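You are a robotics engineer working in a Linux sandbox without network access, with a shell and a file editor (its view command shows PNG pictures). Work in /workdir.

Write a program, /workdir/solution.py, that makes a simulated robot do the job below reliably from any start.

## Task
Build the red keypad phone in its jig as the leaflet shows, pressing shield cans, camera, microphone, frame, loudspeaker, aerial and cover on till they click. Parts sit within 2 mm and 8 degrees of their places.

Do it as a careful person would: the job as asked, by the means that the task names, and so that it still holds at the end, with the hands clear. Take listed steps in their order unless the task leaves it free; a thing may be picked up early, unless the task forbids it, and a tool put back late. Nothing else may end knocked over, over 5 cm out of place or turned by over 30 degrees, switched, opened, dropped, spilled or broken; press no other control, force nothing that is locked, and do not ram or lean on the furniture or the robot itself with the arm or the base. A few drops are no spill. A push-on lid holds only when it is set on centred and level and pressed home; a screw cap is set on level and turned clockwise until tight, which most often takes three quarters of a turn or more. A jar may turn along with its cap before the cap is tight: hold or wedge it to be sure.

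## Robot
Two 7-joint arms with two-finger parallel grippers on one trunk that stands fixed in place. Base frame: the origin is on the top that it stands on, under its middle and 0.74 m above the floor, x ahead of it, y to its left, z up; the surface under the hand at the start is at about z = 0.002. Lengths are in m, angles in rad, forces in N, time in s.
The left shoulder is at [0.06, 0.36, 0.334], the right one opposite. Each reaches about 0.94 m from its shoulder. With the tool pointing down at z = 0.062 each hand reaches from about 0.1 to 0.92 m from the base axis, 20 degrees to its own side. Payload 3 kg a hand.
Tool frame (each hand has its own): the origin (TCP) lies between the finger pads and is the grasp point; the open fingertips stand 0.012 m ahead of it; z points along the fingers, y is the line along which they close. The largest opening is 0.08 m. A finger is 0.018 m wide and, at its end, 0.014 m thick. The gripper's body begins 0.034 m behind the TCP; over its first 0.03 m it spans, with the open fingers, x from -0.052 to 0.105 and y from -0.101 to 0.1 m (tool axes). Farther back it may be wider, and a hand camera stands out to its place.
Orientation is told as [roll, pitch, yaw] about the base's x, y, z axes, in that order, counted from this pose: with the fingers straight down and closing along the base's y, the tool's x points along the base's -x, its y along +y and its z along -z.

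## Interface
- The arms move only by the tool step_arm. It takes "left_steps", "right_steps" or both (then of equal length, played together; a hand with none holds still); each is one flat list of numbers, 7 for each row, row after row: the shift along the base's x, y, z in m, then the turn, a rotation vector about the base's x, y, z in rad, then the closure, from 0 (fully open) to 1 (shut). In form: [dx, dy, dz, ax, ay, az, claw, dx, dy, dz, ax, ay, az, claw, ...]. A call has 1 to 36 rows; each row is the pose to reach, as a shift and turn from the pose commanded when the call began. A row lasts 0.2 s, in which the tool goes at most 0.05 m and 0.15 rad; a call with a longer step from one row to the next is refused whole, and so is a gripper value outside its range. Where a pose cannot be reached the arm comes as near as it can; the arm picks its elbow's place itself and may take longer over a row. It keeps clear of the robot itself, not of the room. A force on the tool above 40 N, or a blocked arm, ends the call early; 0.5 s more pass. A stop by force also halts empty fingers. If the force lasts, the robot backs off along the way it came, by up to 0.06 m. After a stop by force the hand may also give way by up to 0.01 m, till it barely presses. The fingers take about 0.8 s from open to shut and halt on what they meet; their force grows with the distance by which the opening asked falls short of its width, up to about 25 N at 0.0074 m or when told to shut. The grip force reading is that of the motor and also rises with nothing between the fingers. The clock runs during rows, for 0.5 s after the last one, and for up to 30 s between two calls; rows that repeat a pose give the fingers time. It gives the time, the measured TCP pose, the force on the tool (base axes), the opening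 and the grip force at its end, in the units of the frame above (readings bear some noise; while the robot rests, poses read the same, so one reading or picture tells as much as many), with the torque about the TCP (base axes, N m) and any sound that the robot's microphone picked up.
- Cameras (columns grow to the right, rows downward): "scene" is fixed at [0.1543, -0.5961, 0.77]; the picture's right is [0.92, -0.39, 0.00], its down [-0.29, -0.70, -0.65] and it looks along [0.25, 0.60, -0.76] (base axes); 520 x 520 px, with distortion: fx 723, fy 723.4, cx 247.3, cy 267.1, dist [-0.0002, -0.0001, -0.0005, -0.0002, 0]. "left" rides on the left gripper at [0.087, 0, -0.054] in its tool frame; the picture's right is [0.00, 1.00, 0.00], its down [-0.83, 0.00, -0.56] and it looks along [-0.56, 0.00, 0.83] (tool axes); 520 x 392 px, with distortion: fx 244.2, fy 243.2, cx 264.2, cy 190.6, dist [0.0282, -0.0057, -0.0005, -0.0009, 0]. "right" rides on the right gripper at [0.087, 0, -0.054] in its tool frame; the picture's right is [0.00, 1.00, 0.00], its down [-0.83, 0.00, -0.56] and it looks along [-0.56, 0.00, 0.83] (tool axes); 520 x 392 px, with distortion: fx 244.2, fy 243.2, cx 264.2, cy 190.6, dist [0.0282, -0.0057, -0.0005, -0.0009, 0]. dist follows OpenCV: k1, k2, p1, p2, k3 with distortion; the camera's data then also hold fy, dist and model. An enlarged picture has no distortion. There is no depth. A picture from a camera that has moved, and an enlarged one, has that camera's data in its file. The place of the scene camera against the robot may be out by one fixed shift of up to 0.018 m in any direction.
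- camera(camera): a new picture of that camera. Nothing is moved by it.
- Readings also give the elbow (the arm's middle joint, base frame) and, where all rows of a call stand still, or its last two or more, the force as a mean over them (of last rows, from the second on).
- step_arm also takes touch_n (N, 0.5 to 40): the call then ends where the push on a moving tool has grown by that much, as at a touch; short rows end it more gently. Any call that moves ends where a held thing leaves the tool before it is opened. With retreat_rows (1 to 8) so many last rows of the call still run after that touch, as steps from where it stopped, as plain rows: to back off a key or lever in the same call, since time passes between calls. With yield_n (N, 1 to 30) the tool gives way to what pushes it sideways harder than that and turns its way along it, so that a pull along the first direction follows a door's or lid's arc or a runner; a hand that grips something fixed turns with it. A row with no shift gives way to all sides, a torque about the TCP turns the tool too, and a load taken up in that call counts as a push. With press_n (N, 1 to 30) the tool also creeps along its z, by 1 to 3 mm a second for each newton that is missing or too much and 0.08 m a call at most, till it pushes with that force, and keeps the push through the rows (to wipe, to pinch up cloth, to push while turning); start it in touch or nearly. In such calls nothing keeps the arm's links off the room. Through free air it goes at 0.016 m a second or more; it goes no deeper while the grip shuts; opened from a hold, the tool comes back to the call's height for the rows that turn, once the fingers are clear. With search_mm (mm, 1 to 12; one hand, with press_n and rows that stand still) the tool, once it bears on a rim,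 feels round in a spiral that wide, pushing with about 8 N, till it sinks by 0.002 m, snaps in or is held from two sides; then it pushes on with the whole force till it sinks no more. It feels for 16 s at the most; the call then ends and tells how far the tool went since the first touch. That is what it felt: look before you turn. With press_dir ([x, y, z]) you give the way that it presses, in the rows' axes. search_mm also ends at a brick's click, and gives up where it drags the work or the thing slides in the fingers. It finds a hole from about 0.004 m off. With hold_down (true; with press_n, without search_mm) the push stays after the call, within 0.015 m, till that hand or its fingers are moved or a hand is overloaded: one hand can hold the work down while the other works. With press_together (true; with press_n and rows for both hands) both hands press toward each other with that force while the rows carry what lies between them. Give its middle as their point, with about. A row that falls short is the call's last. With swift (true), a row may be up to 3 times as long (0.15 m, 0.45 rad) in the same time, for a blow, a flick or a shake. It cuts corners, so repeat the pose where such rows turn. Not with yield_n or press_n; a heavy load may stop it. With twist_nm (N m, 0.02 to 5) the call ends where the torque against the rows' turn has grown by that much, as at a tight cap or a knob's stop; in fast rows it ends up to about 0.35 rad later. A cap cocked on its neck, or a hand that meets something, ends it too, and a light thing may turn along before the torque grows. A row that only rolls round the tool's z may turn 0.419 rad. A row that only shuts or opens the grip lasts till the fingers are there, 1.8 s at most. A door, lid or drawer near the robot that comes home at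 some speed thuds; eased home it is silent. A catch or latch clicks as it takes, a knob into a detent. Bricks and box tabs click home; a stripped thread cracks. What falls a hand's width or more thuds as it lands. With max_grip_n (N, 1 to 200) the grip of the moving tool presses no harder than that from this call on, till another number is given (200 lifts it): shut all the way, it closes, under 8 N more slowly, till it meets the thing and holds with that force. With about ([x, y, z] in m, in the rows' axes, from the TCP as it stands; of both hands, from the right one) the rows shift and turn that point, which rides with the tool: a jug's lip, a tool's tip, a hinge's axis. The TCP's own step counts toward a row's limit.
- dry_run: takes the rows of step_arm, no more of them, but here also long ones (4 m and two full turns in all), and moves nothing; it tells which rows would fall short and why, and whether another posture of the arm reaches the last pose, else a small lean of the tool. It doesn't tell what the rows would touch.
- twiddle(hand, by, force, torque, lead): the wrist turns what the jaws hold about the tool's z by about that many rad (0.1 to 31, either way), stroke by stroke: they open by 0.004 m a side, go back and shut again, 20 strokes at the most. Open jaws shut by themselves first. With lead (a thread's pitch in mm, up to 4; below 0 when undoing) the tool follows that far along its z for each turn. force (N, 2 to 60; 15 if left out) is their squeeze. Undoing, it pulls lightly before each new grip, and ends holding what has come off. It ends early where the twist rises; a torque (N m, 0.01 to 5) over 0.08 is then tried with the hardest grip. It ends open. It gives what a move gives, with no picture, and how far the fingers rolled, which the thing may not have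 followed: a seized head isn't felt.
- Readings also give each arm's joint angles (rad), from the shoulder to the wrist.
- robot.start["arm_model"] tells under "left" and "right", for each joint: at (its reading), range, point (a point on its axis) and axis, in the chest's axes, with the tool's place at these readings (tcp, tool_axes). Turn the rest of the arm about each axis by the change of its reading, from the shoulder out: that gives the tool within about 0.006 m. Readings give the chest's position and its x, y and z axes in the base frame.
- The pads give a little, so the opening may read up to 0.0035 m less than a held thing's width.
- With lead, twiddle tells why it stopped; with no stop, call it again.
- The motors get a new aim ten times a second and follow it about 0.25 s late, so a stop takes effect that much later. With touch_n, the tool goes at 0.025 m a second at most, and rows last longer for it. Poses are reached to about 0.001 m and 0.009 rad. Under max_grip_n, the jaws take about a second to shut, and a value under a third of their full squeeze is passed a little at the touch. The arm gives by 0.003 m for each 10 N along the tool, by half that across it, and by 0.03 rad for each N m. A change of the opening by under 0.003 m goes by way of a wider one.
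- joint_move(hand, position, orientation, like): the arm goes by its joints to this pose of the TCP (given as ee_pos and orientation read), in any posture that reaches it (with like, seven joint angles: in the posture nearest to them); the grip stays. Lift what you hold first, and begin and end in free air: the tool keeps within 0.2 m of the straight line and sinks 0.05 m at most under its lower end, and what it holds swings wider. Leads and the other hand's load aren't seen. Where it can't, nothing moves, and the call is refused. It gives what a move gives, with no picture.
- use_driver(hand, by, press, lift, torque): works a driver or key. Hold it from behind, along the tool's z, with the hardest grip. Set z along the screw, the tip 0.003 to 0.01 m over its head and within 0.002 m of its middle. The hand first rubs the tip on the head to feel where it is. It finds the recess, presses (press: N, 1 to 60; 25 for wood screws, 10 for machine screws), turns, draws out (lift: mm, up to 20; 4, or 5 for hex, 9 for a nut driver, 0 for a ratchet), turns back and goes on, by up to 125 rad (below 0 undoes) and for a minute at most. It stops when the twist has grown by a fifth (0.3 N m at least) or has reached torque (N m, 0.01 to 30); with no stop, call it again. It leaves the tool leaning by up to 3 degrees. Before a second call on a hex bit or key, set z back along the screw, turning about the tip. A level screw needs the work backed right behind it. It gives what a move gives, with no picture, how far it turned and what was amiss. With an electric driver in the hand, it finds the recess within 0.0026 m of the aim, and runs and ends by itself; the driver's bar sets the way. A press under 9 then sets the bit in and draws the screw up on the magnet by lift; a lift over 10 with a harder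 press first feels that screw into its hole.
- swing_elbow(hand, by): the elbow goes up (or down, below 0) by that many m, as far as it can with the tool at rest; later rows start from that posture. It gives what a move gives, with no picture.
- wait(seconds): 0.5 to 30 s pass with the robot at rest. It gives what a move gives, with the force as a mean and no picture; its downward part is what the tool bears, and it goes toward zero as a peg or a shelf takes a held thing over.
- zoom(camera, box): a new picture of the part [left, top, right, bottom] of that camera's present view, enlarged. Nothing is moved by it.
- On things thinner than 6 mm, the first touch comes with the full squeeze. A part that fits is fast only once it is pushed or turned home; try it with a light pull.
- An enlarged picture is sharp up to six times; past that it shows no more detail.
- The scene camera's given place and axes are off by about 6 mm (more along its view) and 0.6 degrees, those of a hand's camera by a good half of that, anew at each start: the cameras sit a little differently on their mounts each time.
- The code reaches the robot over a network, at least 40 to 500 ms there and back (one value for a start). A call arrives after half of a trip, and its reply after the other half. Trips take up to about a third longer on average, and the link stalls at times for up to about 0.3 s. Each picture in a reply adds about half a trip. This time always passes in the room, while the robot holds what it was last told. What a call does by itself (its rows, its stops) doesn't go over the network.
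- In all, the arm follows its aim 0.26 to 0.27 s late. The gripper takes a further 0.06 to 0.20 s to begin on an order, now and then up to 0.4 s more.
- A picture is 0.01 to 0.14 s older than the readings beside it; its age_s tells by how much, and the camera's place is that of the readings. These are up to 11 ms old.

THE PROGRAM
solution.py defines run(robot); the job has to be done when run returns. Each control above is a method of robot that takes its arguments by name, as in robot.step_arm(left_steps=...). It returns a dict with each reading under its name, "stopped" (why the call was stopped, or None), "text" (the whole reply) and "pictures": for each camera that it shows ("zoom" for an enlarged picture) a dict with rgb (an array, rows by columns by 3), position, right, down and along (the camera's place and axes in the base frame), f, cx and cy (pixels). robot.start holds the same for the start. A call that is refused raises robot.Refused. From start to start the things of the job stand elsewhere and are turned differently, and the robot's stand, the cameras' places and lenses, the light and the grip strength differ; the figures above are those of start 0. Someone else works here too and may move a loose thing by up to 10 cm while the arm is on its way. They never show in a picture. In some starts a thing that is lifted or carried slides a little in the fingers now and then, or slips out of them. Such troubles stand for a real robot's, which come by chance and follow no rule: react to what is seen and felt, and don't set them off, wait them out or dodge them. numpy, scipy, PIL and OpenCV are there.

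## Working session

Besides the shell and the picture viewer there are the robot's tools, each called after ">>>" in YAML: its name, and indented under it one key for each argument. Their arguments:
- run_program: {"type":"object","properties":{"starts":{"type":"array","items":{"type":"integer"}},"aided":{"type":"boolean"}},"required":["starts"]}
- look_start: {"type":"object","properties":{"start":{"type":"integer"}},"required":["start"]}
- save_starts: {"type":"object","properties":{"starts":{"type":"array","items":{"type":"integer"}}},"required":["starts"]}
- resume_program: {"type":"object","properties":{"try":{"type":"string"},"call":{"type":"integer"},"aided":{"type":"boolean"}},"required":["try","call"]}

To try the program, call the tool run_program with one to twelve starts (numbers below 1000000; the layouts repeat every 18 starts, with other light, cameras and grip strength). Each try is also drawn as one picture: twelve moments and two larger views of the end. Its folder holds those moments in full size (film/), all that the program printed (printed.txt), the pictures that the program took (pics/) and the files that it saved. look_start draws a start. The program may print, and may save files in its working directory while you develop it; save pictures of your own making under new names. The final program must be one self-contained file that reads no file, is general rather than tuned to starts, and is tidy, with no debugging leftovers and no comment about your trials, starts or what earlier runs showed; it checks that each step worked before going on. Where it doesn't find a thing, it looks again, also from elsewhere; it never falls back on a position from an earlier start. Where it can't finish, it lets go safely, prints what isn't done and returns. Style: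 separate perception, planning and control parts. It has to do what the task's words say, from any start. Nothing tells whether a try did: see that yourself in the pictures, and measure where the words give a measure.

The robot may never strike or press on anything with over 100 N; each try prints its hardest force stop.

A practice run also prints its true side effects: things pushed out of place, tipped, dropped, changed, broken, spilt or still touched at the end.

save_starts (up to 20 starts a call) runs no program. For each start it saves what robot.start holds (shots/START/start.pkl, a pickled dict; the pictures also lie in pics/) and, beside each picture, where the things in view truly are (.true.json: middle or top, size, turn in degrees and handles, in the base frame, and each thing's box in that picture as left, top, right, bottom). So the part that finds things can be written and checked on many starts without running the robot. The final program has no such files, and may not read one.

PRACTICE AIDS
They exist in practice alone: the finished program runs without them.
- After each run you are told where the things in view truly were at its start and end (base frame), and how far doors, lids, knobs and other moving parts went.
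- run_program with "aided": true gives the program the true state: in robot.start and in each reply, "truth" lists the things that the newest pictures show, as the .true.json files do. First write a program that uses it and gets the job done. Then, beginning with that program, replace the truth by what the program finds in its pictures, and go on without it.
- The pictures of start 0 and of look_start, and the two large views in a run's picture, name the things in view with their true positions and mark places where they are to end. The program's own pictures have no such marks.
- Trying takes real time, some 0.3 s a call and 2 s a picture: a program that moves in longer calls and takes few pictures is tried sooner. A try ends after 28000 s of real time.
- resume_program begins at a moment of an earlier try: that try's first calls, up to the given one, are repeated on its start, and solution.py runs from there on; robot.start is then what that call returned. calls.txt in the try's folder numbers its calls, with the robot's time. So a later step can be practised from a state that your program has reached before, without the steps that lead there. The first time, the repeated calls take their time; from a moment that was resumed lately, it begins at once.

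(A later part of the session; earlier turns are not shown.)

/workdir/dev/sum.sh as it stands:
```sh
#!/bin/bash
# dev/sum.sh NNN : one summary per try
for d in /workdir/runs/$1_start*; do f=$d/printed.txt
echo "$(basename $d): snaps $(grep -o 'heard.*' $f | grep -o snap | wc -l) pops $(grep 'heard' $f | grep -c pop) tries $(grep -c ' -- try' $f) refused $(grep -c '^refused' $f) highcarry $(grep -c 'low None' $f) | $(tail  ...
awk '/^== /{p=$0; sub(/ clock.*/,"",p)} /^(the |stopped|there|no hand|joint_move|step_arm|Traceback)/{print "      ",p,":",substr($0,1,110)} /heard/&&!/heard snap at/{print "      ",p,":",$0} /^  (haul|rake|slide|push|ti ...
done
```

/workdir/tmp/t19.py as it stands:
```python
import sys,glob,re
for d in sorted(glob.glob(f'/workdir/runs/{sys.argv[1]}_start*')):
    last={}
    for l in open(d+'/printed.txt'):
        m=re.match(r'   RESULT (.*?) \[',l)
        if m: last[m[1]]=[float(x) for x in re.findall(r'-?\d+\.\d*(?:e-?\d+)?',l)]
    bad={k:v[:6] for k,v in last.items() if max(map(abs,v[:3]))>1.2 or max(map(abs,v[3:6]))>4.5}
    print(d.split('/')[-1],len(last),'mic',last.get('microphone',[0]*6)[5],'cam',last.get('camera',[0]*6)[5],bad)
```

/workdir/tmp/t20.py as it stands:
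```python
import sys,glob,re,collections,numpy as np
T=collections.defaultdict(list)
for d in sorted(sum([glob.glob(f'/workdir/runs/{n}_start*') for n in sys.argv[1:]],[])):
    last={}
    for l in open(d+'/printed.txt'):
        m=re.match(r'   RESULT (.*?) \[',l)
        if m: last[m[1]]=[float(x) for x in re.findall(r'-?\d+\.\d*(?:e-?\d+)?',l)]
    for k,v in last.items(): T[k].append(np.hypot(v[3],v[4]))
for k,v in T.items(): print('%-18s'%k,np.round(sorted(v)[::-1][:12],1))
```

>>> run_program:
  starts: [80,81,82,83,85,86]

```text
start 80: the program ran to its end; ended at 1188 s after 898 calls; force stops 0; side effects: none; picture: runs/074_start80/film.png
truly, at the start (base frame, m): front shell middle [0.418, 0.218, 0.006], turned -159.0 degrees; keypad middle [0.249, 0.144, 0.015], turned -77.0 degrees; display middle [0.235, 0.223, 0.015], turned -84.0 degrees; earpiece middle [0.322, -0.087, 0.015], turned -90.0 degrees; circuit board middle [0.221, 0.304, 0.015], turned -78.0 degrees; vibration motor middle [0.277, -0.179, 0.015], turned -90.0 degrees; earphone jack middle [0.277, -0.223, 0.016], turned -90.0 degrees; torch module middle [0.228, -0.085, 0.016], turned -90.0 degrees; sim card middle [0.229, -0.211, 0.013], turned -90.0 degrees; phone battery middle [0.429, -0.207, 0.006], turned -78.0 degrees; large shield can middle [0.189, 0.149, 0.007], turned -142.0 degrees; small shield can middle [0.323, -0.181, 0.012], turned -90.0 degrees; phone camera middle [0.323, -0.223, 0.016], turned -90.0 degrees; inner frame middle [0.446, -0.096, 0.005], turned 7.0 degrees; round loudspeaker middle [0.277, -0.129, 0.016], turned -90.0 degrees; aerial middle [0.229, -0.147, 0.015], turned -90.0 degrees
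truly, at the end (base frame, m): front shell middle [0.315, 0.02, 0.016], turned -90.0 degrees; inner frame middle [0.315, 0.02, 0.022], turned -90.0 degrees; back cover middle [0.315, 0.02, 0.025], turned -90.0 degrees; microscope head middle [0.315, -0.735, 0.054], turned -6.0 degrees; gooseneck light middle [0.275, -0.454, 0.048], turned -90.0 degrees; microscope base middle [0.345, -0.595, 0.019], turned -90.0 degrees; pillar middle [0.395, -0.445, 0.086], turned -90.0 degrees; gooseneck light middle [0.335, -0.454, 0.048], turned -90.0 degrees
1 F -0.1
   held [-0.15  0.01  0.3 ] [-1.27  1.85  0.34] sup 0.62 w 5.90
    low 1 floor 48
   held [ 0.01  0.02 -0.01] [-0.44 -0.03  0.22] sup 0.67 w 5.90
   release at [-0.   -0.    0.48] F 0.7
   host inner frame -0.21 0.32 16.10 yaw -0.2 tilt 0.0
   host front shell -0.01 -0.35 10.00 yaw -0.2 tilt 0.0 sup 0.82 vis 0.09
   RESULT earphone jack [ 0.13 -0.67  0.65] [ 0.82 -0.35 -1.61] misfit 0.81 0.77 sup 0.79 like 0.98 marks 0.63 | None
== battery clock 1067.9
 -- try battery None call 813 real 1179
  plan battery 428.84 -207.08 2.00 yaw -78.5 tilt 0.0 direct ('left', 0, 'cost 0.3 open 45 turn 0', '0.00 0.00 15.60 yaw 90.0 tilt 0.0')
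   steep 0.57 -0.62 0.08 -0.00 yaw -0.7 tilt 0.0
   found guise 0 428.88 -206.88 2.05 yaw -78.5 tilt 0.5 sup 0.80 like 0.96 | None
  plan battery 428.91 -206.89 2.00 yaw -78.7 tilt 0.0 direct ('left', 0, 'cost 0.3 open 45 turn 0', '0.00 0.00 15.60 yaw 90.0 tilt 0.0')
   before grip [-0.11  0.14  0.07] sup 0.84 F -0.6
   held [ 0.24  0.94 -0.68] [ 0.73 -0.08  0.19] sup 0.84 w 39.50
    low 1 floor 49
   held [-0.07 -0.59  0.46] [-0.37 -0.08 -0.36] sup 0.82 w 39.50
   release at [0. 0. 0.] F -0.2
   host inner frame -0.02 -0.35 16.10 yaw -0.2 tilt 0.0
   host front shell -0.01 0.01 10.00 yaw -0.1 tilt 0.0 sup 0.82 vis 0.16
   RESULT battery [-0.13  0.43  0.12] [0.56 0.16 0.15] misfit 0.46 0.44 sup 0.87 like 0.96 marks 0.89 | None
== back cover clock 1106.3
 -- try back cover None call 846 real 1213
  plan back cover 488.21 -322.98 2.00 yaw -85.7 tilt 0.0 direct ('left', 0, 'cost 5.9 open 80 turn 0', '-10.50 -15.00 16.30 yaw -90.0 tilt 0.0')
   steep 0.77 -0.15 0.13 -0.00 yaw -0.0 tilt 0.0
   found guise 0 488.23 -322.94 1.64 yaw -85.7 tilt 0.1 sup 0.89 like 0.99 | None
  plan back cover 488.00 -322.82 2.00 yaw -85.6 tilt 0.0 direct ('left', 0, 'cost 5.9 open 80 turn 0', '-10.50 -15.00 16.30 yaw -90.0 tilt 0.0')
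   before grip [-0.02  0.44 -0.35] sup 0.85 F 0.7
   held [ 0.44  0.33 -0.51] [ 0.1  0.1 -1. ] sup 0.84 w 53.80
    low None floor 50
    low 2 floor 50
   held [-0.09 -0.24 -0.34] [-0.12  0.35  0.02] sup 0.85 w 53.50
   release at [-0. -0.  0.] F -0.1
   RESULT back cover [ 0.58 -0.03  0.47] [ 0.07  1.02 -0.07] misfit 0.72 1.02 sup 0.91 like 0.96 marks 0.94 | None
    press z 32.00 F 1.6
    press z 31.90 F 3.6
      heard snap at call 888 step_arm
    press z 30.90 F 4.3
   RESULT back cover [ 0.21 -0.12 -0.35] [-0.15 -0.05 -0.14] misfit 0.31 -0.17 sup 0.84 like 0.96 marks 0.93 | None
The phone is built.
clock 1188.3

start 81: the program ran to its end; ended at 920 s after 923 calls; force stops 0; side effects: none; picture: runs/074_start81/film.png
truly, at the start (base frame, m): front shell middle [0.509, 0.274, 0.006], turned 5.0 degrees; keypad middle [0.323, 0.147, 0.015], turned -73.0 degrees; display middle [0.304, 0.224, 0.015], turned -80.0 degrees; earpiece middle [0.227, -0.075, 0.015], turned -54.0 degrees; circuit board middle [0.284, 0.304, 0.015], turned -74.0 degrees; vibration motor middle [0.243, -0.177, 0.015], turned -54.0 degrees; earphone jack middle [0.269, -0.213, 0.016], turned -54.0 degrees; torch module middle [0.149, -0.129, 0.016], turned -54.0 degrees; sim card middle [0.223, -0.231, 0.013], turned -54.0 degrees; phone battery middle [0.394, -0.245, 0.006], turned 41.0 degrees; large shield can middle [0.496, 0.057, 0.01], turned -57.0 degrees; small shield can middle [0.282, -0.152, 0.012], turned -54.0 degrees; inner frame middle [0.485, 0.1, 0.005], turned -5.0 degrees; round loudspeaker middle [0.214, -0.136, 0.016], turned -54.0 degrees; aerial middle [0.186, -0.179, 0.015], turned -54.0 degrees; back cover middle [0.474, -0.049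, 0.008], turned 16.0 degrees
truly, at the end (base frame, m): front shell middle [0.315, 0.02, 0.016], turned -90.0 degrees; large shield can middle [0.344, 0.029, 0.02], turned -90.0 degrees; inner frame middle [0.315, 0.02, 0.022], turned -90.0 degrees; back cover middle [0.315, 0.02, 0.025], turned -91.0 degrees; microscope head middle [0.315, -0.735, 0.054], turned -6.0 degrees; gooseneck light middle [0.275, -0.453, 0.048], turned -90.0 degrees; microscope base middle [0.345, -0.595, 0.019], turned -90.0 degrees; pillar middle [0.395, -0.445, 0.086], turned -90.0 degrees; gooseneck light middle [0.335, -0.453, 0.048], turned -90.0 degrees
0.3
   held [ 0.24 -0.01  0.41] [ 0.03 -0.47  0.11] sup 0.67 w 6.10
    low 1 floor 48
   held [ 0.04 -0.02  0.09] [ 1.62 -0.4   0.36] sup 0.71 w 6.10
   release at [-0.    0.    0.44] F 1.3
   host inner frame -0.09 0.48 16.10 yaw -0.5 tilt 0.0
   host front shell -0.08 0.12 10.00 yaw 0.0 tilt 0.0 sup 0.83 vis 0.18
   RESULT earphone jack [ 0.31 -0.07  0.11] [ 0.89 -0.52  0.42] misfit 0.33 0.23 sup 0.77 like 1.00 marks 0.68 | None
== battery clock 827.2
 -- try battery None call 834 real 1032
  plan battery 393.86 -245.71 2.00 yaw 41.3 tilt 0.0 direct ('left', 0, 'cost 0.5 open 45 turn 0', '0.00 0.00 15.60 yaw 90.0 tilt 0.0')
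   steep 0.56 0.52 0.90 -0.00 yaw 0.6 tilt 0.0
   found guise 0 393.83 -244.87 2.86 yaw 42.3 tilt 1.5 sup 0.71 like 0.94 | None
  plan battery 393.83 -244.87 2.86 yaw 42.3 tilt 1.5 direct ('left', 0, 'cost 0.5 open 45 turn 0', '0.00 0.00 15.60 yaw 90.0 tilt 0.0')
   before grip [ 0.31 -0.03  0.04] sup 0.68 F -0.3
   held [-0.37  0.89 -0.79] [ 0.89 -1.3  -1.89] sup 0.74 w 39.20
    low None floor 49
    low 2 floor 49
   held [-0.02  0.07 -0.06] [0.5  0.01 0.12] sup 0.86 w 39.20
   release at [-0. -0.  0.] F -0.5
   host inner frame -0.00 -0.61 16.10 yaw -0.6 tilt 0.0
   host front shell 0.01 0.42 10.00 yaw 0.0 tilt 0.0 sup 0.84 vis 0.16
   RESULT battery [-0.23  0.48  0.22] [ 0.72  0.28 -0.05] misfit 0.51 0.66 sup 0.86 like 0.96 marks 0.96 | None
== back cover clock 864.4
 -- try back cover None call 868 real 1085
  plan back cover 473.45 -48.52 2.00 yaw 15.7 tilt 0.0 direct ('left', 0, 'cost 1.5 open 59 turn 0', '0.00 0.00 16.30 yaw -90.0 tilt 0.0')
   steep 0.80 0.10 -0.32 0.00 yaw -0.1 tilt 0.0
   found guise 0 473.49 -48.74 1.87 yaw 15.6 tilt 0.5 sup 0.93 like 1.00 | None
  plan back cover 473.45 -48.78 2.00 yaw 15.6 tilt 0.0 direct ('left', 0, 'cost 1.5 open 59 turn 0', '0.00 0.00 16.30 yaw -90.0 tilt 0.0')
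   before grip [ 0.18 -0.18  0.15] sup 0.91 F -0.4
   held [ 0.12 -0.25  0.03] [-0.26 -0.12  0.21] sup 0.85 w 53.80
    low 1 floor 50
   held [-0.32 -0.11 -0.22] [-0.07  0.81 -0.13] sup 0.85 w 53.00
   release at [-0.  0.  0.] F -0.3
   RESULT back cover [-0.4  -0.11  0.57] [-0.12  0.93 -0.59] misfit 0.67 1.13 sup 0.90 like 0.97 marks 0.93 | None
    press z 32.20 F -0.2
    press z 32.00 F 1.2
    press z 31.90 F 2.7
      heard snap at call 915 step_arm
    press z 31.10 F 3.4
   RESULT back cover [ 0.09 -0.32 -0.09] [-0.03  0.12 -0.59] misfit 0.68 -0.01 sup 0.86 like 0.95 marks 0.93 | None
The phone is built.
clock 920.0

start 82: the program ran to its end; ended at 1144 s after 979 calls; force stops 0; side effects: none; picture: runs/074_start82/film.png
truly, at the start (base frame, m): front shell middle [0.547, 0.325, 0.006], turned 146.0 degrees; keypad middle [0.248, 0.14, 0.015], turned -80.0 degrees; display middle [0.238, 0.219, 0.015], turned -87.0 degrees; earpiece middle [0.364, -0.123, 0.015], turned -87.0 degrees; circuit board middle [0.228, 0.301, 0.015], turned -81.0 degrees; vibration motor middle [0.323, -0.217, 0.015], turned -87.0 degrees; earphone jack middle [0.325, -0.261, 0.016], turned -87.0 degrees; torch module middle [0.27, -0.125, 0.016], turned -87.0 degrees; sim card middle [0.277, -0.251, 0.013], turned -87.0 degrees; phone battery middle [0.151, -0.042, 0.004], turned -91.0 degrees; large shield can middle [0.134, -0.115, 0.001], turned 41.0 degrees; small shield can middle [0.369, -0.217, 0.012], turned -87.0 degrees; phone camera middle [0.371, -0.258, 0.016], turned -87.0 degrees; inner frame middle [0.396, 0.127, 0.005], turned -156.0 degrees; round loudspeaker middle [0.321, -0.167, 0.016], turned -87.0 degrees; aerial middle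 [0.274, -0.187, 0.015], turned -87.0 degrees
truly, at the end (base frame, m): front shell middle [0.315, 0.02, 0.016], turned -90.0 degrees; back cover middle [0.315, 0.02, 0.025], turned -90.0 degrees; microscope head middle [0.315, -0.735, 0.054], turned -6.0 degrees; gooseneck light middle [0.275, -0.454, 0.048], turned -90.0 degrees; microscope base middle [0.345, -0.595, 0.019], turned -90.0 degrees; pillar middle [0.395, -0.445, 0.086], turned -90.0 degrees; gooseneck light middle [0.335, -0.454, 0.048], turned -90.0 degrees
 F 0.6
the battery has moved
== battery clock 1017.4
 -- try battery None call 871 real 1196
  plan battery 150.60 -41.50 -0.00 yaw -91.2 tilt 0.0 direct ('left', 0, 'cost 7.9 open 45 turn 0', '-0.00 -2.96 17.09 yaw -90.0 tilt 17.2')
   steep 0.00 1.78 -2.48 0.00 yaw 3.8 tilt 0.0
  plan battery 106.35 -89.46 2.00 yaw -86.8 tilt 0.0 direct ('left', 1, 'cost 14.4 open 60 turn 0', '0.00 0.00 15.60 yaw 180.0 tilt 0.0')
   steep 0.55 0.10 0.17 -0.00 yaw 0.1 tilt 0.0
    guise 0 0.56 sup 0.82 like 0.94 marks 0.78 corner 0.57 E 0.42 cred 1.0 105.84 -89.94 0.12 yaw -86.2 tilt 1.0 
    guise 1 0.38 sup 0.87 like 0.81 marks 0.35 corner 0.57 E 0.21 cred 0.8 105.60 -89.95 -0.13 yaw 94.1 tilt 1.1 
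   found guise 0 105.84 -89.94 0.12 yaw -86.2 tilt 1.0 sup 0.82 like 0.94 | None
  plan battery 105.14 -89.97 -0.00 yaw -86.0 tilt 0.0 direct ('left', 1, 'cost 14.8 open 60 turn 0', '0.00 0.00 15.60 yaw 180.0 tilt 0.0')
   before grip [-0.32  1.03  0.13] sup 0.81 F -0.4
   held [ 0.03 -0.76  0.17] [ 0.14 -0.89 -0.5 ] sup 0.74 w 54.50
    low 5 floor 48
   held [ 0.53 -0.1   0.25] [ 0.31  0.42 -0.25] sup 0.80 w 54.50
   release at [ 0.   -0.    3.25] F 0.6
   host inner frame -0.03 0.07 16.10 yaw -0.2 tilt 0.0
   host front shell -0.19 0.45 10.00 yaw -0.1 tilt 0.0 sup 0.76 vis 0.20
   RESULT battery [0.43 0.56 0.52] [-0.03 -0.54  0.67] misfit 0.88 0.73 sup 0.74 like 0.93 marks 0.80 | None
== back cover clock 1080.8
 -- try back cover None call 925 real 1251
  plan back cover 457.36 -59.62 2.00 yaw -4.2 tilt 0.0 direct ('left', 0, 'cost 3.8 open 80 turn 0', '-10.50 0.00 16.30 yaw -90.0 tilt 0.0')
   steep 0.71 -0.06 -0.07 0.00 yaw -0.1 tilt 0.0
   found guise 0 457.22 -59.47 2.00 yaw -4.3 tilt 0.5 sup 0.88 like 1.00 | None
  plan back cover 457.20 -59.57 2.00 yaw -4.3 tilt 0.0 direct ('left', 0, 'cost 3.8 open 80 turn 0', '-10.50 0.00 16.30 yaw -90.0 tilt 0.0')
   before grip [-0.04 -0.08  0.36] sup 0.89 F -0.1
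   held [ 0.29 -0.35  0.06] [ 0.35 -0.21  0.1 ] sup 0.81 w 53.70
    low 1 floor 50
   held [-0.8  -0.1  -0.12] [-0.11  0.79 -0.49] sup 0.70 w 53.70
   release at [0. 0. 0.] F 1.7
   RESULT back cover [ 0.27 -0.06  0.37] [ 0.44  1.78 -0.02] misfit 0.46 1.67 sup 0.85 like 0.97 marks 0.87 | None
    press z 32.30 F 2.1
    press z 32.20 F 2.6
    press z 32.20 F 3.5
      heard snap at call 971 step_arm
    press z 30.90 F 3.9
   RESULT back cover [ 0.5  -0.33 -0.  ] [-0.29  0.29 -0.13] misfit 0.68 0.45 sup 0.81 like 0.98 marks 0.88 | None
The phone is built.
clock 1143.4

start 83: the program ran to its end; ended at 1051 s after 937 calls; force stops 1, the hardest at 40 N; side effects: none; picture: runs/074_start83/film.png
truly, at the start (base frame, m): front shell middle [0.484, 0.356, 0.006], turned -133.0 degrees; keypad middle [0.239, 0.184, 0.015], turned -103.0 degrees; display middle [0.261, 0.26, 0.015], turned -110.0 degrees; earpiece middle [0.318, -0.105, 0.015], turned -112.0 degrees; circuit board middle [0.284, 0.339, 0.015], turned -104.0 degrees; vibration motor middle [0.24, -0.172, 0.015], turned -112.0 degrees; earphone jack middle [0.224, -0.213, 0.016], turned -112.0 degrees; torch module middle [0.232, -0.067, 0.016], turned -112.0 degrees; sim card middle [0.184, -0.184, 0.013], turned -112.0 degrees; phone battery middle [0.416, -0.224, 0.006], turned 123.0 degrees; large shield can middle [0.356, 0.06, 0.013], turned 72.0 degrees; small shield can middle [0.282, -0.192, 0.012], turned -112.0 degrees; phone camera middle [0.266, -0.231, 0.016], turned -112.0 degrees; microphone middle [0.277, -0.084, 0.014], turned -112.0 degrees; inner frame middle [0.427, 0.101, 0.005], turned 8.0 degrees; round loudspeaker middle [0.259, -0.126, 0.016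], turned -112.0 degrees
truly, at the end (base frame, m): front shell middle [0.315, 0.02, 0.016], turned -90.0 degrees; inner frame middle [0.315, 0.02, 0.022], turned -90.0 degrees; back cover middle [0.315, 0.02, 0.025], turned -90.0 degrees; microscope head middle [0.315, -0.735, 0.054], turned -6.0 degrees; gooseneck light middle [0.275, -0.454, 0.048], turned -90.0 degrees; microscope base middle [0.345, -0.595, 0.019], turned -90.0 degrees; pillar middle [0.395, -0.445, 0.086], turned -90.0 degrees; gooseneck light middle [0.335, -0.454, 0.048], turned -90.0 degrees
.04 -0.06] sup 0.81 F 0.6
   held [-0.12 -0.01  0.28] [ 1.49  1.27 -0.35] sup 0.63 w 6.10
    low None floor 48
    low None floor 48
refused
refused
   held [-0.   -0.03 -0.  ] [ 0.23  0.41 -0.13] sup 0.68 w 6.10
   release at [0.   0.   0.53] F -0.4
   host inner frame 0.47 -0.49 16.10 yaw 0.4 tilt 0.0
   host front shell 0.54 -0.73 10.00 yaw 0.1 tilt 0.0 sup 0.87 vis 0.17
   RESULT earphone jack [0.22 0.18 0.06] [1.04 0.71 0.34] misfit 0.30 0.21 sup 0.88 like 0.99 marks 0.81 | None
== battery clock 958.7
 -- try battery None call 853 real 1141
  plan battery 415.79 -223.59 2.00 yaw 123.4 tilt 0.0 direct ('right', 0, 'cost 0.4 open 45 turn 0', '0.00 0.00 15.60 yaw -90.0 tilt 0.0')
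   steep 0.60 -0.54 0.10 -0.00 yaw -0.1 tilt 0.0
   found guise 0 416.01 -224.21 2.67 yaw 123.0 tilt 0.5 sup 0.82 like 0.96 | None
  plan battery 416.58 -223.90 2.00 yaw 122.9 tilt 0.0 direct ('right', 0, 'cost 0.3 open 45 turn 0', '0.00 0.00 15.60 yaw -90.0 tilt 0.0')
   before grip [-0.38 -0.45  0.09] sup 0.82 F 0.6
   held [ 0.02 -0.29 -0.08] [-0.12 -0.27  0.27] sup 0.84 w 39.10
    low 1 floor 49
   held [0.02 0.04 0.11] [-0.1   0.35 -0.41] sup 0.79 w 39.10
   release at [-0.  0.  0.] F 0.0
   host inner frame 0.34 -0.39 16.10 yaw 0.5 tilt 0.0
   host front shell 0.37 -0.45 10.00 yaw 0.0 tilt 0.0 sup 0.88 vis 0.12
   RESULT battery [0.28 0.66 0.6 ] [ 0.29 -0.04  0.14] misfit 0.74 0.75 sup 0.87 like 0.94 marks 0.90 | None
== back cover clock 993.0
 -- try back cover None call 886 real 1173
  plan back cover 444.27 -62.05 2.00 yaw -14.2 tilt 0.0 direct ('right', 0, 'cost 0.6 open 59 turn 0', '0.00 0.00 16.30 yaw 90.0 tilt 0.0')
   steep 0.86 0.47 -0.03 0.00 yaw 0.1 tilt 0.0
   found guise 0 444.70 -62.14 1.88 yaw -14.1 tilt 0.0 sup 0.92 like 0.99 | None
  plan back cover 444.65 -62.21 2.00 yaw -14.1 tilt 0.0 direct ('right', 0, 'cost 0.6 open 59 turn 0', '0.00 0.00 16.30 yaw 90.0 tilt 0.0')
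   before grip [ 0.28  0.22 -0.1 ] sup 0.86 F -0.2
   held [ 0.25  0.39 -0.41] [0.51 0.05 0.02] sup 0.83 w 54.00
    low 1 floor 50
   held [ 0.03 -0.03  0.01] [-0.12 -0.08 -0.03] sup 0.83 w 54.00
   release at [0. 0. 0.] F 0.0
   RESULT back cover [-0.07 -0.35  0.78] [0.31 0.12 0.25] misfit 0.54 1.18 sup 0.87 like 0.99 marks 0.88 | None
    press z 32.10 F 0.8
    press z 32.00 F 2.9
      heard snap at call 926 step_arm
    press z 31.00 F 3.2
   RESULT back cover [-0.53 -0.22 -0.3 ] [0.13 0.14 0.25] misfit 0.72 -0.09 sup 0.86 like 0.96 marks 0.93 | None
The phone is built.
clock 1051.1

start 85: the program ran to its end; ended at 1410 s after 1017 calls; force stops 0; side effects: none; picture: runs/074_start85/film.png
truly, at the start (base frame, m): front shell middle [0.489, 0.365, 0.006], turned 156.0 degrees; keypad middle [0.203, 0.137, 0.015], turned -120.0 degrees; display middle [0.246, 0.205, 0.015], turned -127.0 degrees; earpiece middle [0.35, -0.109, 0.015], turned -91.0 degrees; circuit board middle [0.29, 0.274, 0.015], turned -121.0 degrees; vibration motor middle [0.302, -0.2, 0.015], turned -91.0 degrees; earphone jack middle [0.301, -0.244, 0.016], turned -91.0 degrees; torch module middle [0.257, -0.105, 0.016], turned -91.0 degrees; sim card middle [0.253, -0.231, 0.013], turned -91.0 degrees; phone battery middle [0.118, -0.194, 0.004], turned 137.0 degrees; large shield can middle [0.482, -0.211, 0.003], turned 73.0 degrees; small shield can middle [0.348, -0.203, 0.012], turned -91.0 degrees; phone camera middle [0.347, -0.245, 0.016], turned -91.0 degrees; inner frame middle [0.454, 0.171, 0.005], turned -156.0 degrees; round loudspeaker middle [0.303, -0.15, 0.016], turned -91.0 degrees; aerial middle [0.255, -0.167, 0.015], turned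 -91.0 degrees
truly, at the end (base frame, m): front shell middle [0.315, 0.02, 0.016], turned -90.0 degrees; inner frame middle [0.315, 0.02, 0.022], turned -90.0 degrees; back cover middle [0.315, 0.02, 0.025], turned -90.0 degrees; microscope head middle [0.315, -0.735, 0.054], turned -6.0 degrees; gooseneck light middle [0.275, -0.453, 0.048], turned -90.0 degrees; microscope base middle [0.345, -0.595, 0.019], turned -90.0 degrees; pillar middle [0.395, -0.445, 0.086], turned -90.0 degrees; gooseneck light middle [0.335, -0.453, 0.048], turned -90.0 degrees
ack [ 0.18 -0.26  0.01] [0.72 0.75 0.4 ] misfit 0.39 0.13 sup 0.89 like 1.00 marks 0.83 | None
== battery clock 1233.6
 -- try battery None call 899 real 1310
  plan battery 118.05 -194.71 2.00 yaw 136.8 tilt 0.0 direct ('left', 0, 'cost 9.1 open 45 turn 0', '0.00 2.96 17.09 yaw 90.0 tilt 17.2')
   steep 0.55 -0.30 -0.85 -0.00 yaw 0.3 tilt 0.0
   found guise 0 117.92 -194.45 0.31 yaw 137.0 tilt 0.7 sup 0.80 like 0.96 | None
  plan battery 117.62 -194.86 -0.00 yaw 137.0 tilt 0.0 direct ('left', 0, 'cost 9.2 open 45 turn 0', '0.00 2.96 17.09 yaw 90.0 tilt 17.2')
   before grip [0.24 1.39 0.2 ] sup 0.75 F -0.1
   held [-0.14  0.34  0.03] [-0.01  0.07  0.41] sup 0.74 w 39.50
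    low 8 floor 50
   held [ 0.02 -0.56  0.05] [ 0.38  0.01 -0.09] sup 0.83 w 39.50
   release at [-0.    0.    0.22] F 4.3
   host inner frame 0.18 -0.53 16.10 yaw 0.0 tilt 0.0
   host front shell 0.16 -0.28 10.00 yaw -0.1 tilt 0.0 sup 0.76 vis 0.17
   RESULT battery [ 0.22 -1.87  1.56] [-2.09  0.04 -0.12] misfit 1.80 2.58 sup 0.81 like 0.92 marks 0.92 | None
    touch z 30.40 F 2.1
    drag z 29.10 F 2.8
== battery clock 1326.2
 -- try battery None call 956 real 1383
   host inner frame 0.28 0.02 16.10 yaw 0.0 tilt 0.0
   host front shell 0.34 0.17 10.00 yaw -0.2 tilt 0.0 sup 0.80 vis 0.23
   RESULT battery [-0.43  0.52  0.54] [-0.16  0.61 -0.29] misfit 0.74 0.83 sup 0.81 like 0.95 marks 0.92 | None
== back cover clock 1335.1
 -- try back cover None call 964 real 1390
  plan back cover 480.59 -76.36 2.00 yaw -1.0 tilt 0.0 direct ('left', 0, 'cost 2.0 open 59 turn 0', '0.00 0.00 16.30 yaw -90.0 tilt 0.0')
   steep 0.83 0.14 -0.35 -0.00 yaw -0.0 tilt 0.0
   found guise 0 480.73 -76.63 1.70 yaw -1.0 tilt 0.2 sup 0.93 like 0.99 | None
  plan back cover 480.76 -76.47 2.00 yaw -1.0 tilt 0.0 direct ('left', 0, 'cost 2.1 open 59 turn 0', '0.00 0.00 16.30 yaw -90.0 tilt 0.0')
   before grip [-0.12 -0.17  0.07] sup 0.92 F 0.5
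   held [ 0.32 -0.21  0.11] [-0.01 -0.19  0.31] sup 0.83 w 53.60
    low 1 floor 50
   held [-0.24 -0.22 -0.21] [-0.09  0.4  -0.05] sup 0.86 w 53.60
   release at [-0.  0.  0.] F 1.7
   RESULT back cover [-0.7  -0.3   0.58] [ 0.04  1.06 -0.05] misfit 0.71 1.12 sup 0.90 like 0.98 marks 0.93 | None
    press z 32.70 F 1.2
    press z 31.90 F 3.8
    press z 31.90 F 3.0
      heard snap at call 1007 step_arm
    press z 31.20 F 3.9
   RESULT back cover [ 0.01 -0.34 -0.16] [-0.01  0.06 -0.  ] misfit 0.34 -0.11 sup 0.86 like 0.97 marks 0.94 | None
The phone is built.
clock 1409.5

start 86: the program ran to its end; ended at 1135 s after 1075 calls; force stops 0; side effects: none; picture: runs/074_start86/film.png
truly, at the start (base frame, m): front shell middle [0.492, 0.319, 0.006], turned -97.0 degrees; keypad middle [0.29, 0.162, 0.015], turned -58.0 degrees; display middle [0.251, 0.232, 0.015], turned -65.0 degrees; earpiece middle [0.292, -0.098, 0.015], turned -64.0 degrees; circuit board middle [0.211, 0.304, 0.015], turned -59.0 degrees; vibration motor middle [0.292, -0.201, 0.015], turned -64.0 degrees; earphone jack middle [0.311, -0.241, 0.016], turned -64.0 degrees; torch module middle [0.207, -0.138, 0.016], turned -64.0 degrees; sim card middle [0.262, -0.251, 0.013], turned -64.0 degrees; phone battery middle [0.464, -0.271, 0.006], turned 19.0 degrees; large shield can middle [0.254, -0.11, 0.011], turned 7.0 degrees; small shield can middle [0.334, -0.183, 0.012], turned -64.0 degrees; phone camera middle [0.352, -0.221, 0.016], turned -64.0 degrees; inner frame middle [0.473, 0.177, 0.005], turned 151.0 degrees; round loudspeaker middle [0.27, -0.156, 0.016], turned -64.0 degrees; aerial middle [0.234, -0.194, 0.015], turned -64.0 degrees
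truly, at the end (base frame, m): front shell middle [0.315, 0.02, 0.016], turned -90.0 degrees; inner frame middle [0.315, 0.02, 0.022], turned -90.0 degrees; back cover middle [0.315, 0.02, 0.025], turned -90.0 degrees; microscope head middle [0.315, -0.735, 0.054], turned -6.0 degrees; gooseneck light middle [0.275, -0.453, 0.048], turned -90.0 degrees; microscope base middle [0.345, -0.595, 0.019], turned -90.0 degrees; pillar middle [0.395, -0.445, 0.086], turned -90.0 degrees; gooseneck light middle [0.335, -0.453, 0.048], turned -90.0 degrees
] sup 0.66 w 35.80
      stopped stopped (left hand): the held thing left the tool; the commanded pose is now the measured one at call 955 joint_move
stopped (left hand): the held thing left the tool; the commanded pose is now the measured one
== battery clock 1042.4
 -- try battery None call 957 real 1238
  plan battery 297.66 16.94 21.90 yaw -86.8 tilt 0.0 direct ('left', 0, 'cost 0.3 open 45 turn 0', '0.00 0.00 15.80 yaw 90.0 tilt 0.0')
   steep 0.67 -2.87 -0.65 0.00 yaw -2.7 tilt 0.0
    guise 0 0.70 sup 0.87 like 0.96 marks 0.91 corner 0.59 E 0.58 cred 1.0 296.36 19.83 22.49 yaw -89.5 tilt 0.7 
    guise 1 0.67 sup 0.93 like 0.83 marks 0.35 corner 0.59 E 0.32 cred 0.8 296.03 19.80 22.42 yaw 90.4 tilt 0.3 
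   found guise 0 296.36 19.83 22.49 yaw -89.5 tilt 0.7 sup 0.87 like 0.96 | None
  plan battery 296.94 19.92 21.90 yaw -89.5 tilt 0.0 direct ('left', 0, 'cost 0.3 open 45 turn 0', '0.00 0.00 15.80 yaw 90.0 tilt 0.0')
   before grip [-0.07  0.6   0.24] sup 0.79 F 0.4
   held [ 0.14 -0.67  0.28] [0.18 0.26 0.07] sup 0.80 w 39.50
   held [ 0.07  0.53 -0.39] [ 0.39 -0.21  0.14] sup 0.84 w 39.50
   release at [0.   0.   0.02] F -0.2
   host inner frame -0.00 -1.01 16.10 yaw 0.0 tilt 0.0
   host front shell -0.00 -0.80 10.00 yaw -0.2 tilt 0.0 sup 0.83 vis 0.17
   RESULT battery [-0.02  0.83 -0.05] [ 0.81  0.09 -0.26] misfit 0.86 0.37 sup 0.83 like 0.96 marks 0.95 | None
== back cover clock 1083.2
 -- try back cover None call 1006 real 1282
  plan back cover 432.59 -123.42 2.00 yaw 178.7 tilt 0.0 direct ('left', 0, 'cost 0.3 open 59 turn 0', '0.00 0.00 16.30 yaw 90.0 tilt 0.0')
   steep 0.76 0.68 -0.63 -0.00 yaw 0.0 tilt 0.0
   found guise 0 432.03 -122.77 2.26 yaw 178.7 tilt 0.4 sup 0.88 like 0.99 | None
  plan back cover 432.15 -123.06 2.00 yaw 178.7 tilt 0.0 direct ('left', 0, 'cost 0.3 open 59 turn 0', '0.00 0.00 16.30 yaw 90.0 tilt 0.0')
   before grip [ 0.21 -0.06  0.13] sup 0.77 F 0.3
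   held [-0.11  0.29 -0.14] [ 0.24 -0.17 -0.16] sup 0.74 w 53.40
    low 1 floor 50
   held [ 0.22  0.08 -0.17] [0.14 0.01 0.07] sup 0.74 w 53.40
   release at [ 0. -0.  0.] F 0.8
   RESULT back cover [ 0.24 -0.15  0.8 ] [0.38 0.24 0.06] misfit 0.35 1.32 sup 0.84 like 0.99 marks 0.81 | None
    press z 32.20 F 0.9
    press z 32.00 F 1.9
    press z 32.00 F 2.1
      heard snap at call 1045 step_arm
    press z 31.00 F 3.1
   RESULT back cover [ 0.16 -0.22 -0.25] [ 0.15 -0.01  0.16] misfit 0.38 -0.08 sup 0.85 like 0.95 marks 0.92 | None
The phone is built.
clock 1135.0
```

```bash
cd /workdir && cp -r src tmp/src_074; dev/sum.sh 074 14; python tmp/t19.py 074; python tmp/t20.py 074 | tail -20; grep -n -B14 -A12 "passed its limit" runs/074_start83/printed.txt | cut -c1-190 | head -70
```

```text
074_start80: snaps 8 pops 0 tries 19 refused 2 highcarry 3 | The phone is built. clock 1188.3 
074_start81: snaps 8 pops 0 tries 19 refused 0 highcarry 1 | The phone is built. clock 920.0 
074_start82: snaps 8 pops 0 tries 21 refused 0 highcarry 1 | The phone is built. clock 1143.4 
      1        == battery : the battery has moved
074_start83: snaps 8 pops 0 tries 20 refused 2 highcarry 3 | The phone is built. clock 1051.1 
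      1        == front shell : stopped (left hand): the force on the tool passed its limit at 40 N (the readings are from after the stop); th
      1        == front shell : the phone has been shaken
074_start85: snaps 8 pops 0 tries 20 refused 2 highcarry 3 | The phone is built. clock 1409.5 
074_start86: snaps 8 pops 0 tries 22 refused 22 highcarry 2 | The phone is built. clock 1135.0 
      1        == circuit board : the left hand does not get there
      1        == battery : stopped (left hand): the held thing left the tool; the commanded pose is now the measured one
074_start80 18 mic -0.18 cam -0.91 {}
074_start81 18 mic 1.16 cam 1.17 {}
074_start82 18 mic 0.77 cam -1.26 {'earpiece': [0.14, 0.1, 0.6, -5.37, -0.04, -0.0]}
074_start83 18 mic 2.51 cam -0.72 {}
074_start85 18 mic 0.33 cam 0.69 {}
074_start86 18 mic 1.59 cam 0.96 {}
front shell        [0.2 0.2 0.2 0.2 0.2 0.1]
earpiece           [5.4 0.7 0.5 0.4 0.3 0.3]
display            [0.6 0.6 0.4 0.3 0.1 0.1]
keypad             [0.7 0.4 0.4 0.4 0.2 0.2]
circuit board      [0.6 0.3 0.3 0.2 0.2 0.1]
small shield can   [0.9 0.8 0.8 0.7 0.7 0.6]
large shield can   [0.7 0.6 0.5 0.5 0.3 0.2]
microphone         [3.5 3.5 3.3 3.3 1.5 1.3]
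camera             [3.4 2.4 2.3 2.1 2.  2. ]
inner frame        [0.5 0.3 0.3 0.3 0.1 0. ]
aerial             [1.1 0.9 0.4 0.4 0.4 0.4]
vibration motor    [0.5 0.5 0.4 0.3 0.3 0.2]
loudspeaker        [0.9 0.7 0.6 0.5 0.4 0.3]
SIM card           [2.6 2.1 0.4 0.3 0.3 0.2]
torch              [1.2 1.2 1.1 0.8 0.7 0.7]
earphone jack      [1.3 1.2 1.  1.  0.9 0.9]
battery            [0.8 0.8 0.6 0.6 0.5 0.3]
back cover         [0.4 0.2 0.2 0.2 0.1 0.1]
1-calibrated right 11 ('315.01 19.96 2.00 yaw -89.9 tilt 0.0', 'sup 0.78') [1.61 2.34 3.11] [  0.18  -2.81 -10.72] 1.0012 [0.2  0.11 0.09]
2-calibrated left 11 ('315.13 19.99 2.00 yaw -90.0 tilt 0.0', 'sup 0.77') [ 1.61  1.91 -0.38] [ 2.25 -3.02 -7.63] 1.0034 [0.17 0.16 0.14]
3-== front shell clock 128.2
4- -- try front shell None call 115 real 190
5-  plan large shield can 359.17 54.63 2.00 yaw -108.1 tilt 0.0 aside None
6-   steep 0.33 -4.40 -2.24 0.00 yaw 0.2 tilt 0.0
7-   found guise 0 356.62 60.09 11.91 yaw -107.8 tilt 0.5 sup 0.87 like 0.99 | None
8-  plan large shield can 357.04 60.19 11.45 yaw -108.0 tilt 0.0 aside ('left', 0, 'cost 2.3 open 30 turn 0', '0.00 0.00 12.60 yaw 90.0 tilt 0.0')
9:      stopped stopped (left hand): the force on the tool passed its limit at 40 N (the readings are from after the stop); the commanded pose is now the measured one at call 126 joint_move
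10:stopped (left hand): the force on the tool passed its limit at 40 N (the readings are from after the stop); the commanded pose is now the measured one
11-the phone has been shaken
12-== front shell clock 173.1
13- -- try front shell None call 128 real 220
14-  plan large shield can 357.04 60.19 11.45 yaw -108.0 tilt 0.0 aside ('left', 0, 'cost 2.3 open 30 turn 0', '0.00 0.00 12.60 yaw -90.0 tilt 0.0')
15-   steep 0.78 0.30 -0.73 -0.00 yaw 0.3 tilt 0.0
16-    guise 0 0.77 sup 0.79 like 0.98 marks 0.87 corner 1.00 E 0.94 cred 1.0 356.32 60.12 11.89 yaw -107.9 tilt 1.0 
17-    guise 1 0.77 sup 0.76 like 0.98 marks 0.35 corner 1.00 E 0.56 cred 0.0 356.25 60.18 11.60 yaw -107.7 tilt 1.0 
18-   found guise 0 356.32 60.12 11.89 yaw -107.9 tilt 1.0 sup 0.79 like 0.98 | None
19-  plan large shield can 355.91 60.31 11.45 yaw -108.0 tilt 0.0 aside ('left', 0, 'cost 2.3 open 30 turn 0', '0.00 0.00 12.60 yaw -90.0 tilt 0.0')
20-   before grip [ 0.07 -0.1  -0.03] sup 0.74 F -0.2
21-   held [-0.2  -0.01  0.16] [-0.53 -0.23  0.04] sup 0.85 w 23.60
22-    low 1 floor 37
```

```bash
cd /workdir && python dev/final.py && wc -l solution.py && python -m py_compile solution.py && grep -n -i -E "log\(|keep\(|pickle|open\(|truth|debug|start [0-9]|layout|run [0-9]|trial" solution.py | head -40; cat dev/final.py
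```

```text
2963 lines; longest 135
2962 solution.py
144:    return np.log(np.asarray(rgb, np.float32) + 20)
1501:    def is_open(self, points):
1973:        if depth_in(things, ground, there) > bedded or not hands[0].planner.is_open(there):
2067:        if all(depth_in(others, ground, rim + share * shift) < 0 and hands[0].planner.is_open(rim + share * shift)
"""src -> solution.py without any of the development lines."""
import glob, re, ast, subprocess
text = ''.join(open(f).read() for f in sorted(glob.glob('/workdir/src/[a-z]_*.py')))
lines = [l for l in text.split('\n') if not re.match(r'\s*(log|keep)\(', l)]
text = '\n'.join(lines).rstrip() + '\n'
text = re.sub(r'\n{4,}', '\n\n\n', text)
ast.parse(text)
open('/workdir/solution.py', 'w').write(text)
print(len(text.split('\n')), 'lines; longest', max(map(len, text.split('\n'))))
```

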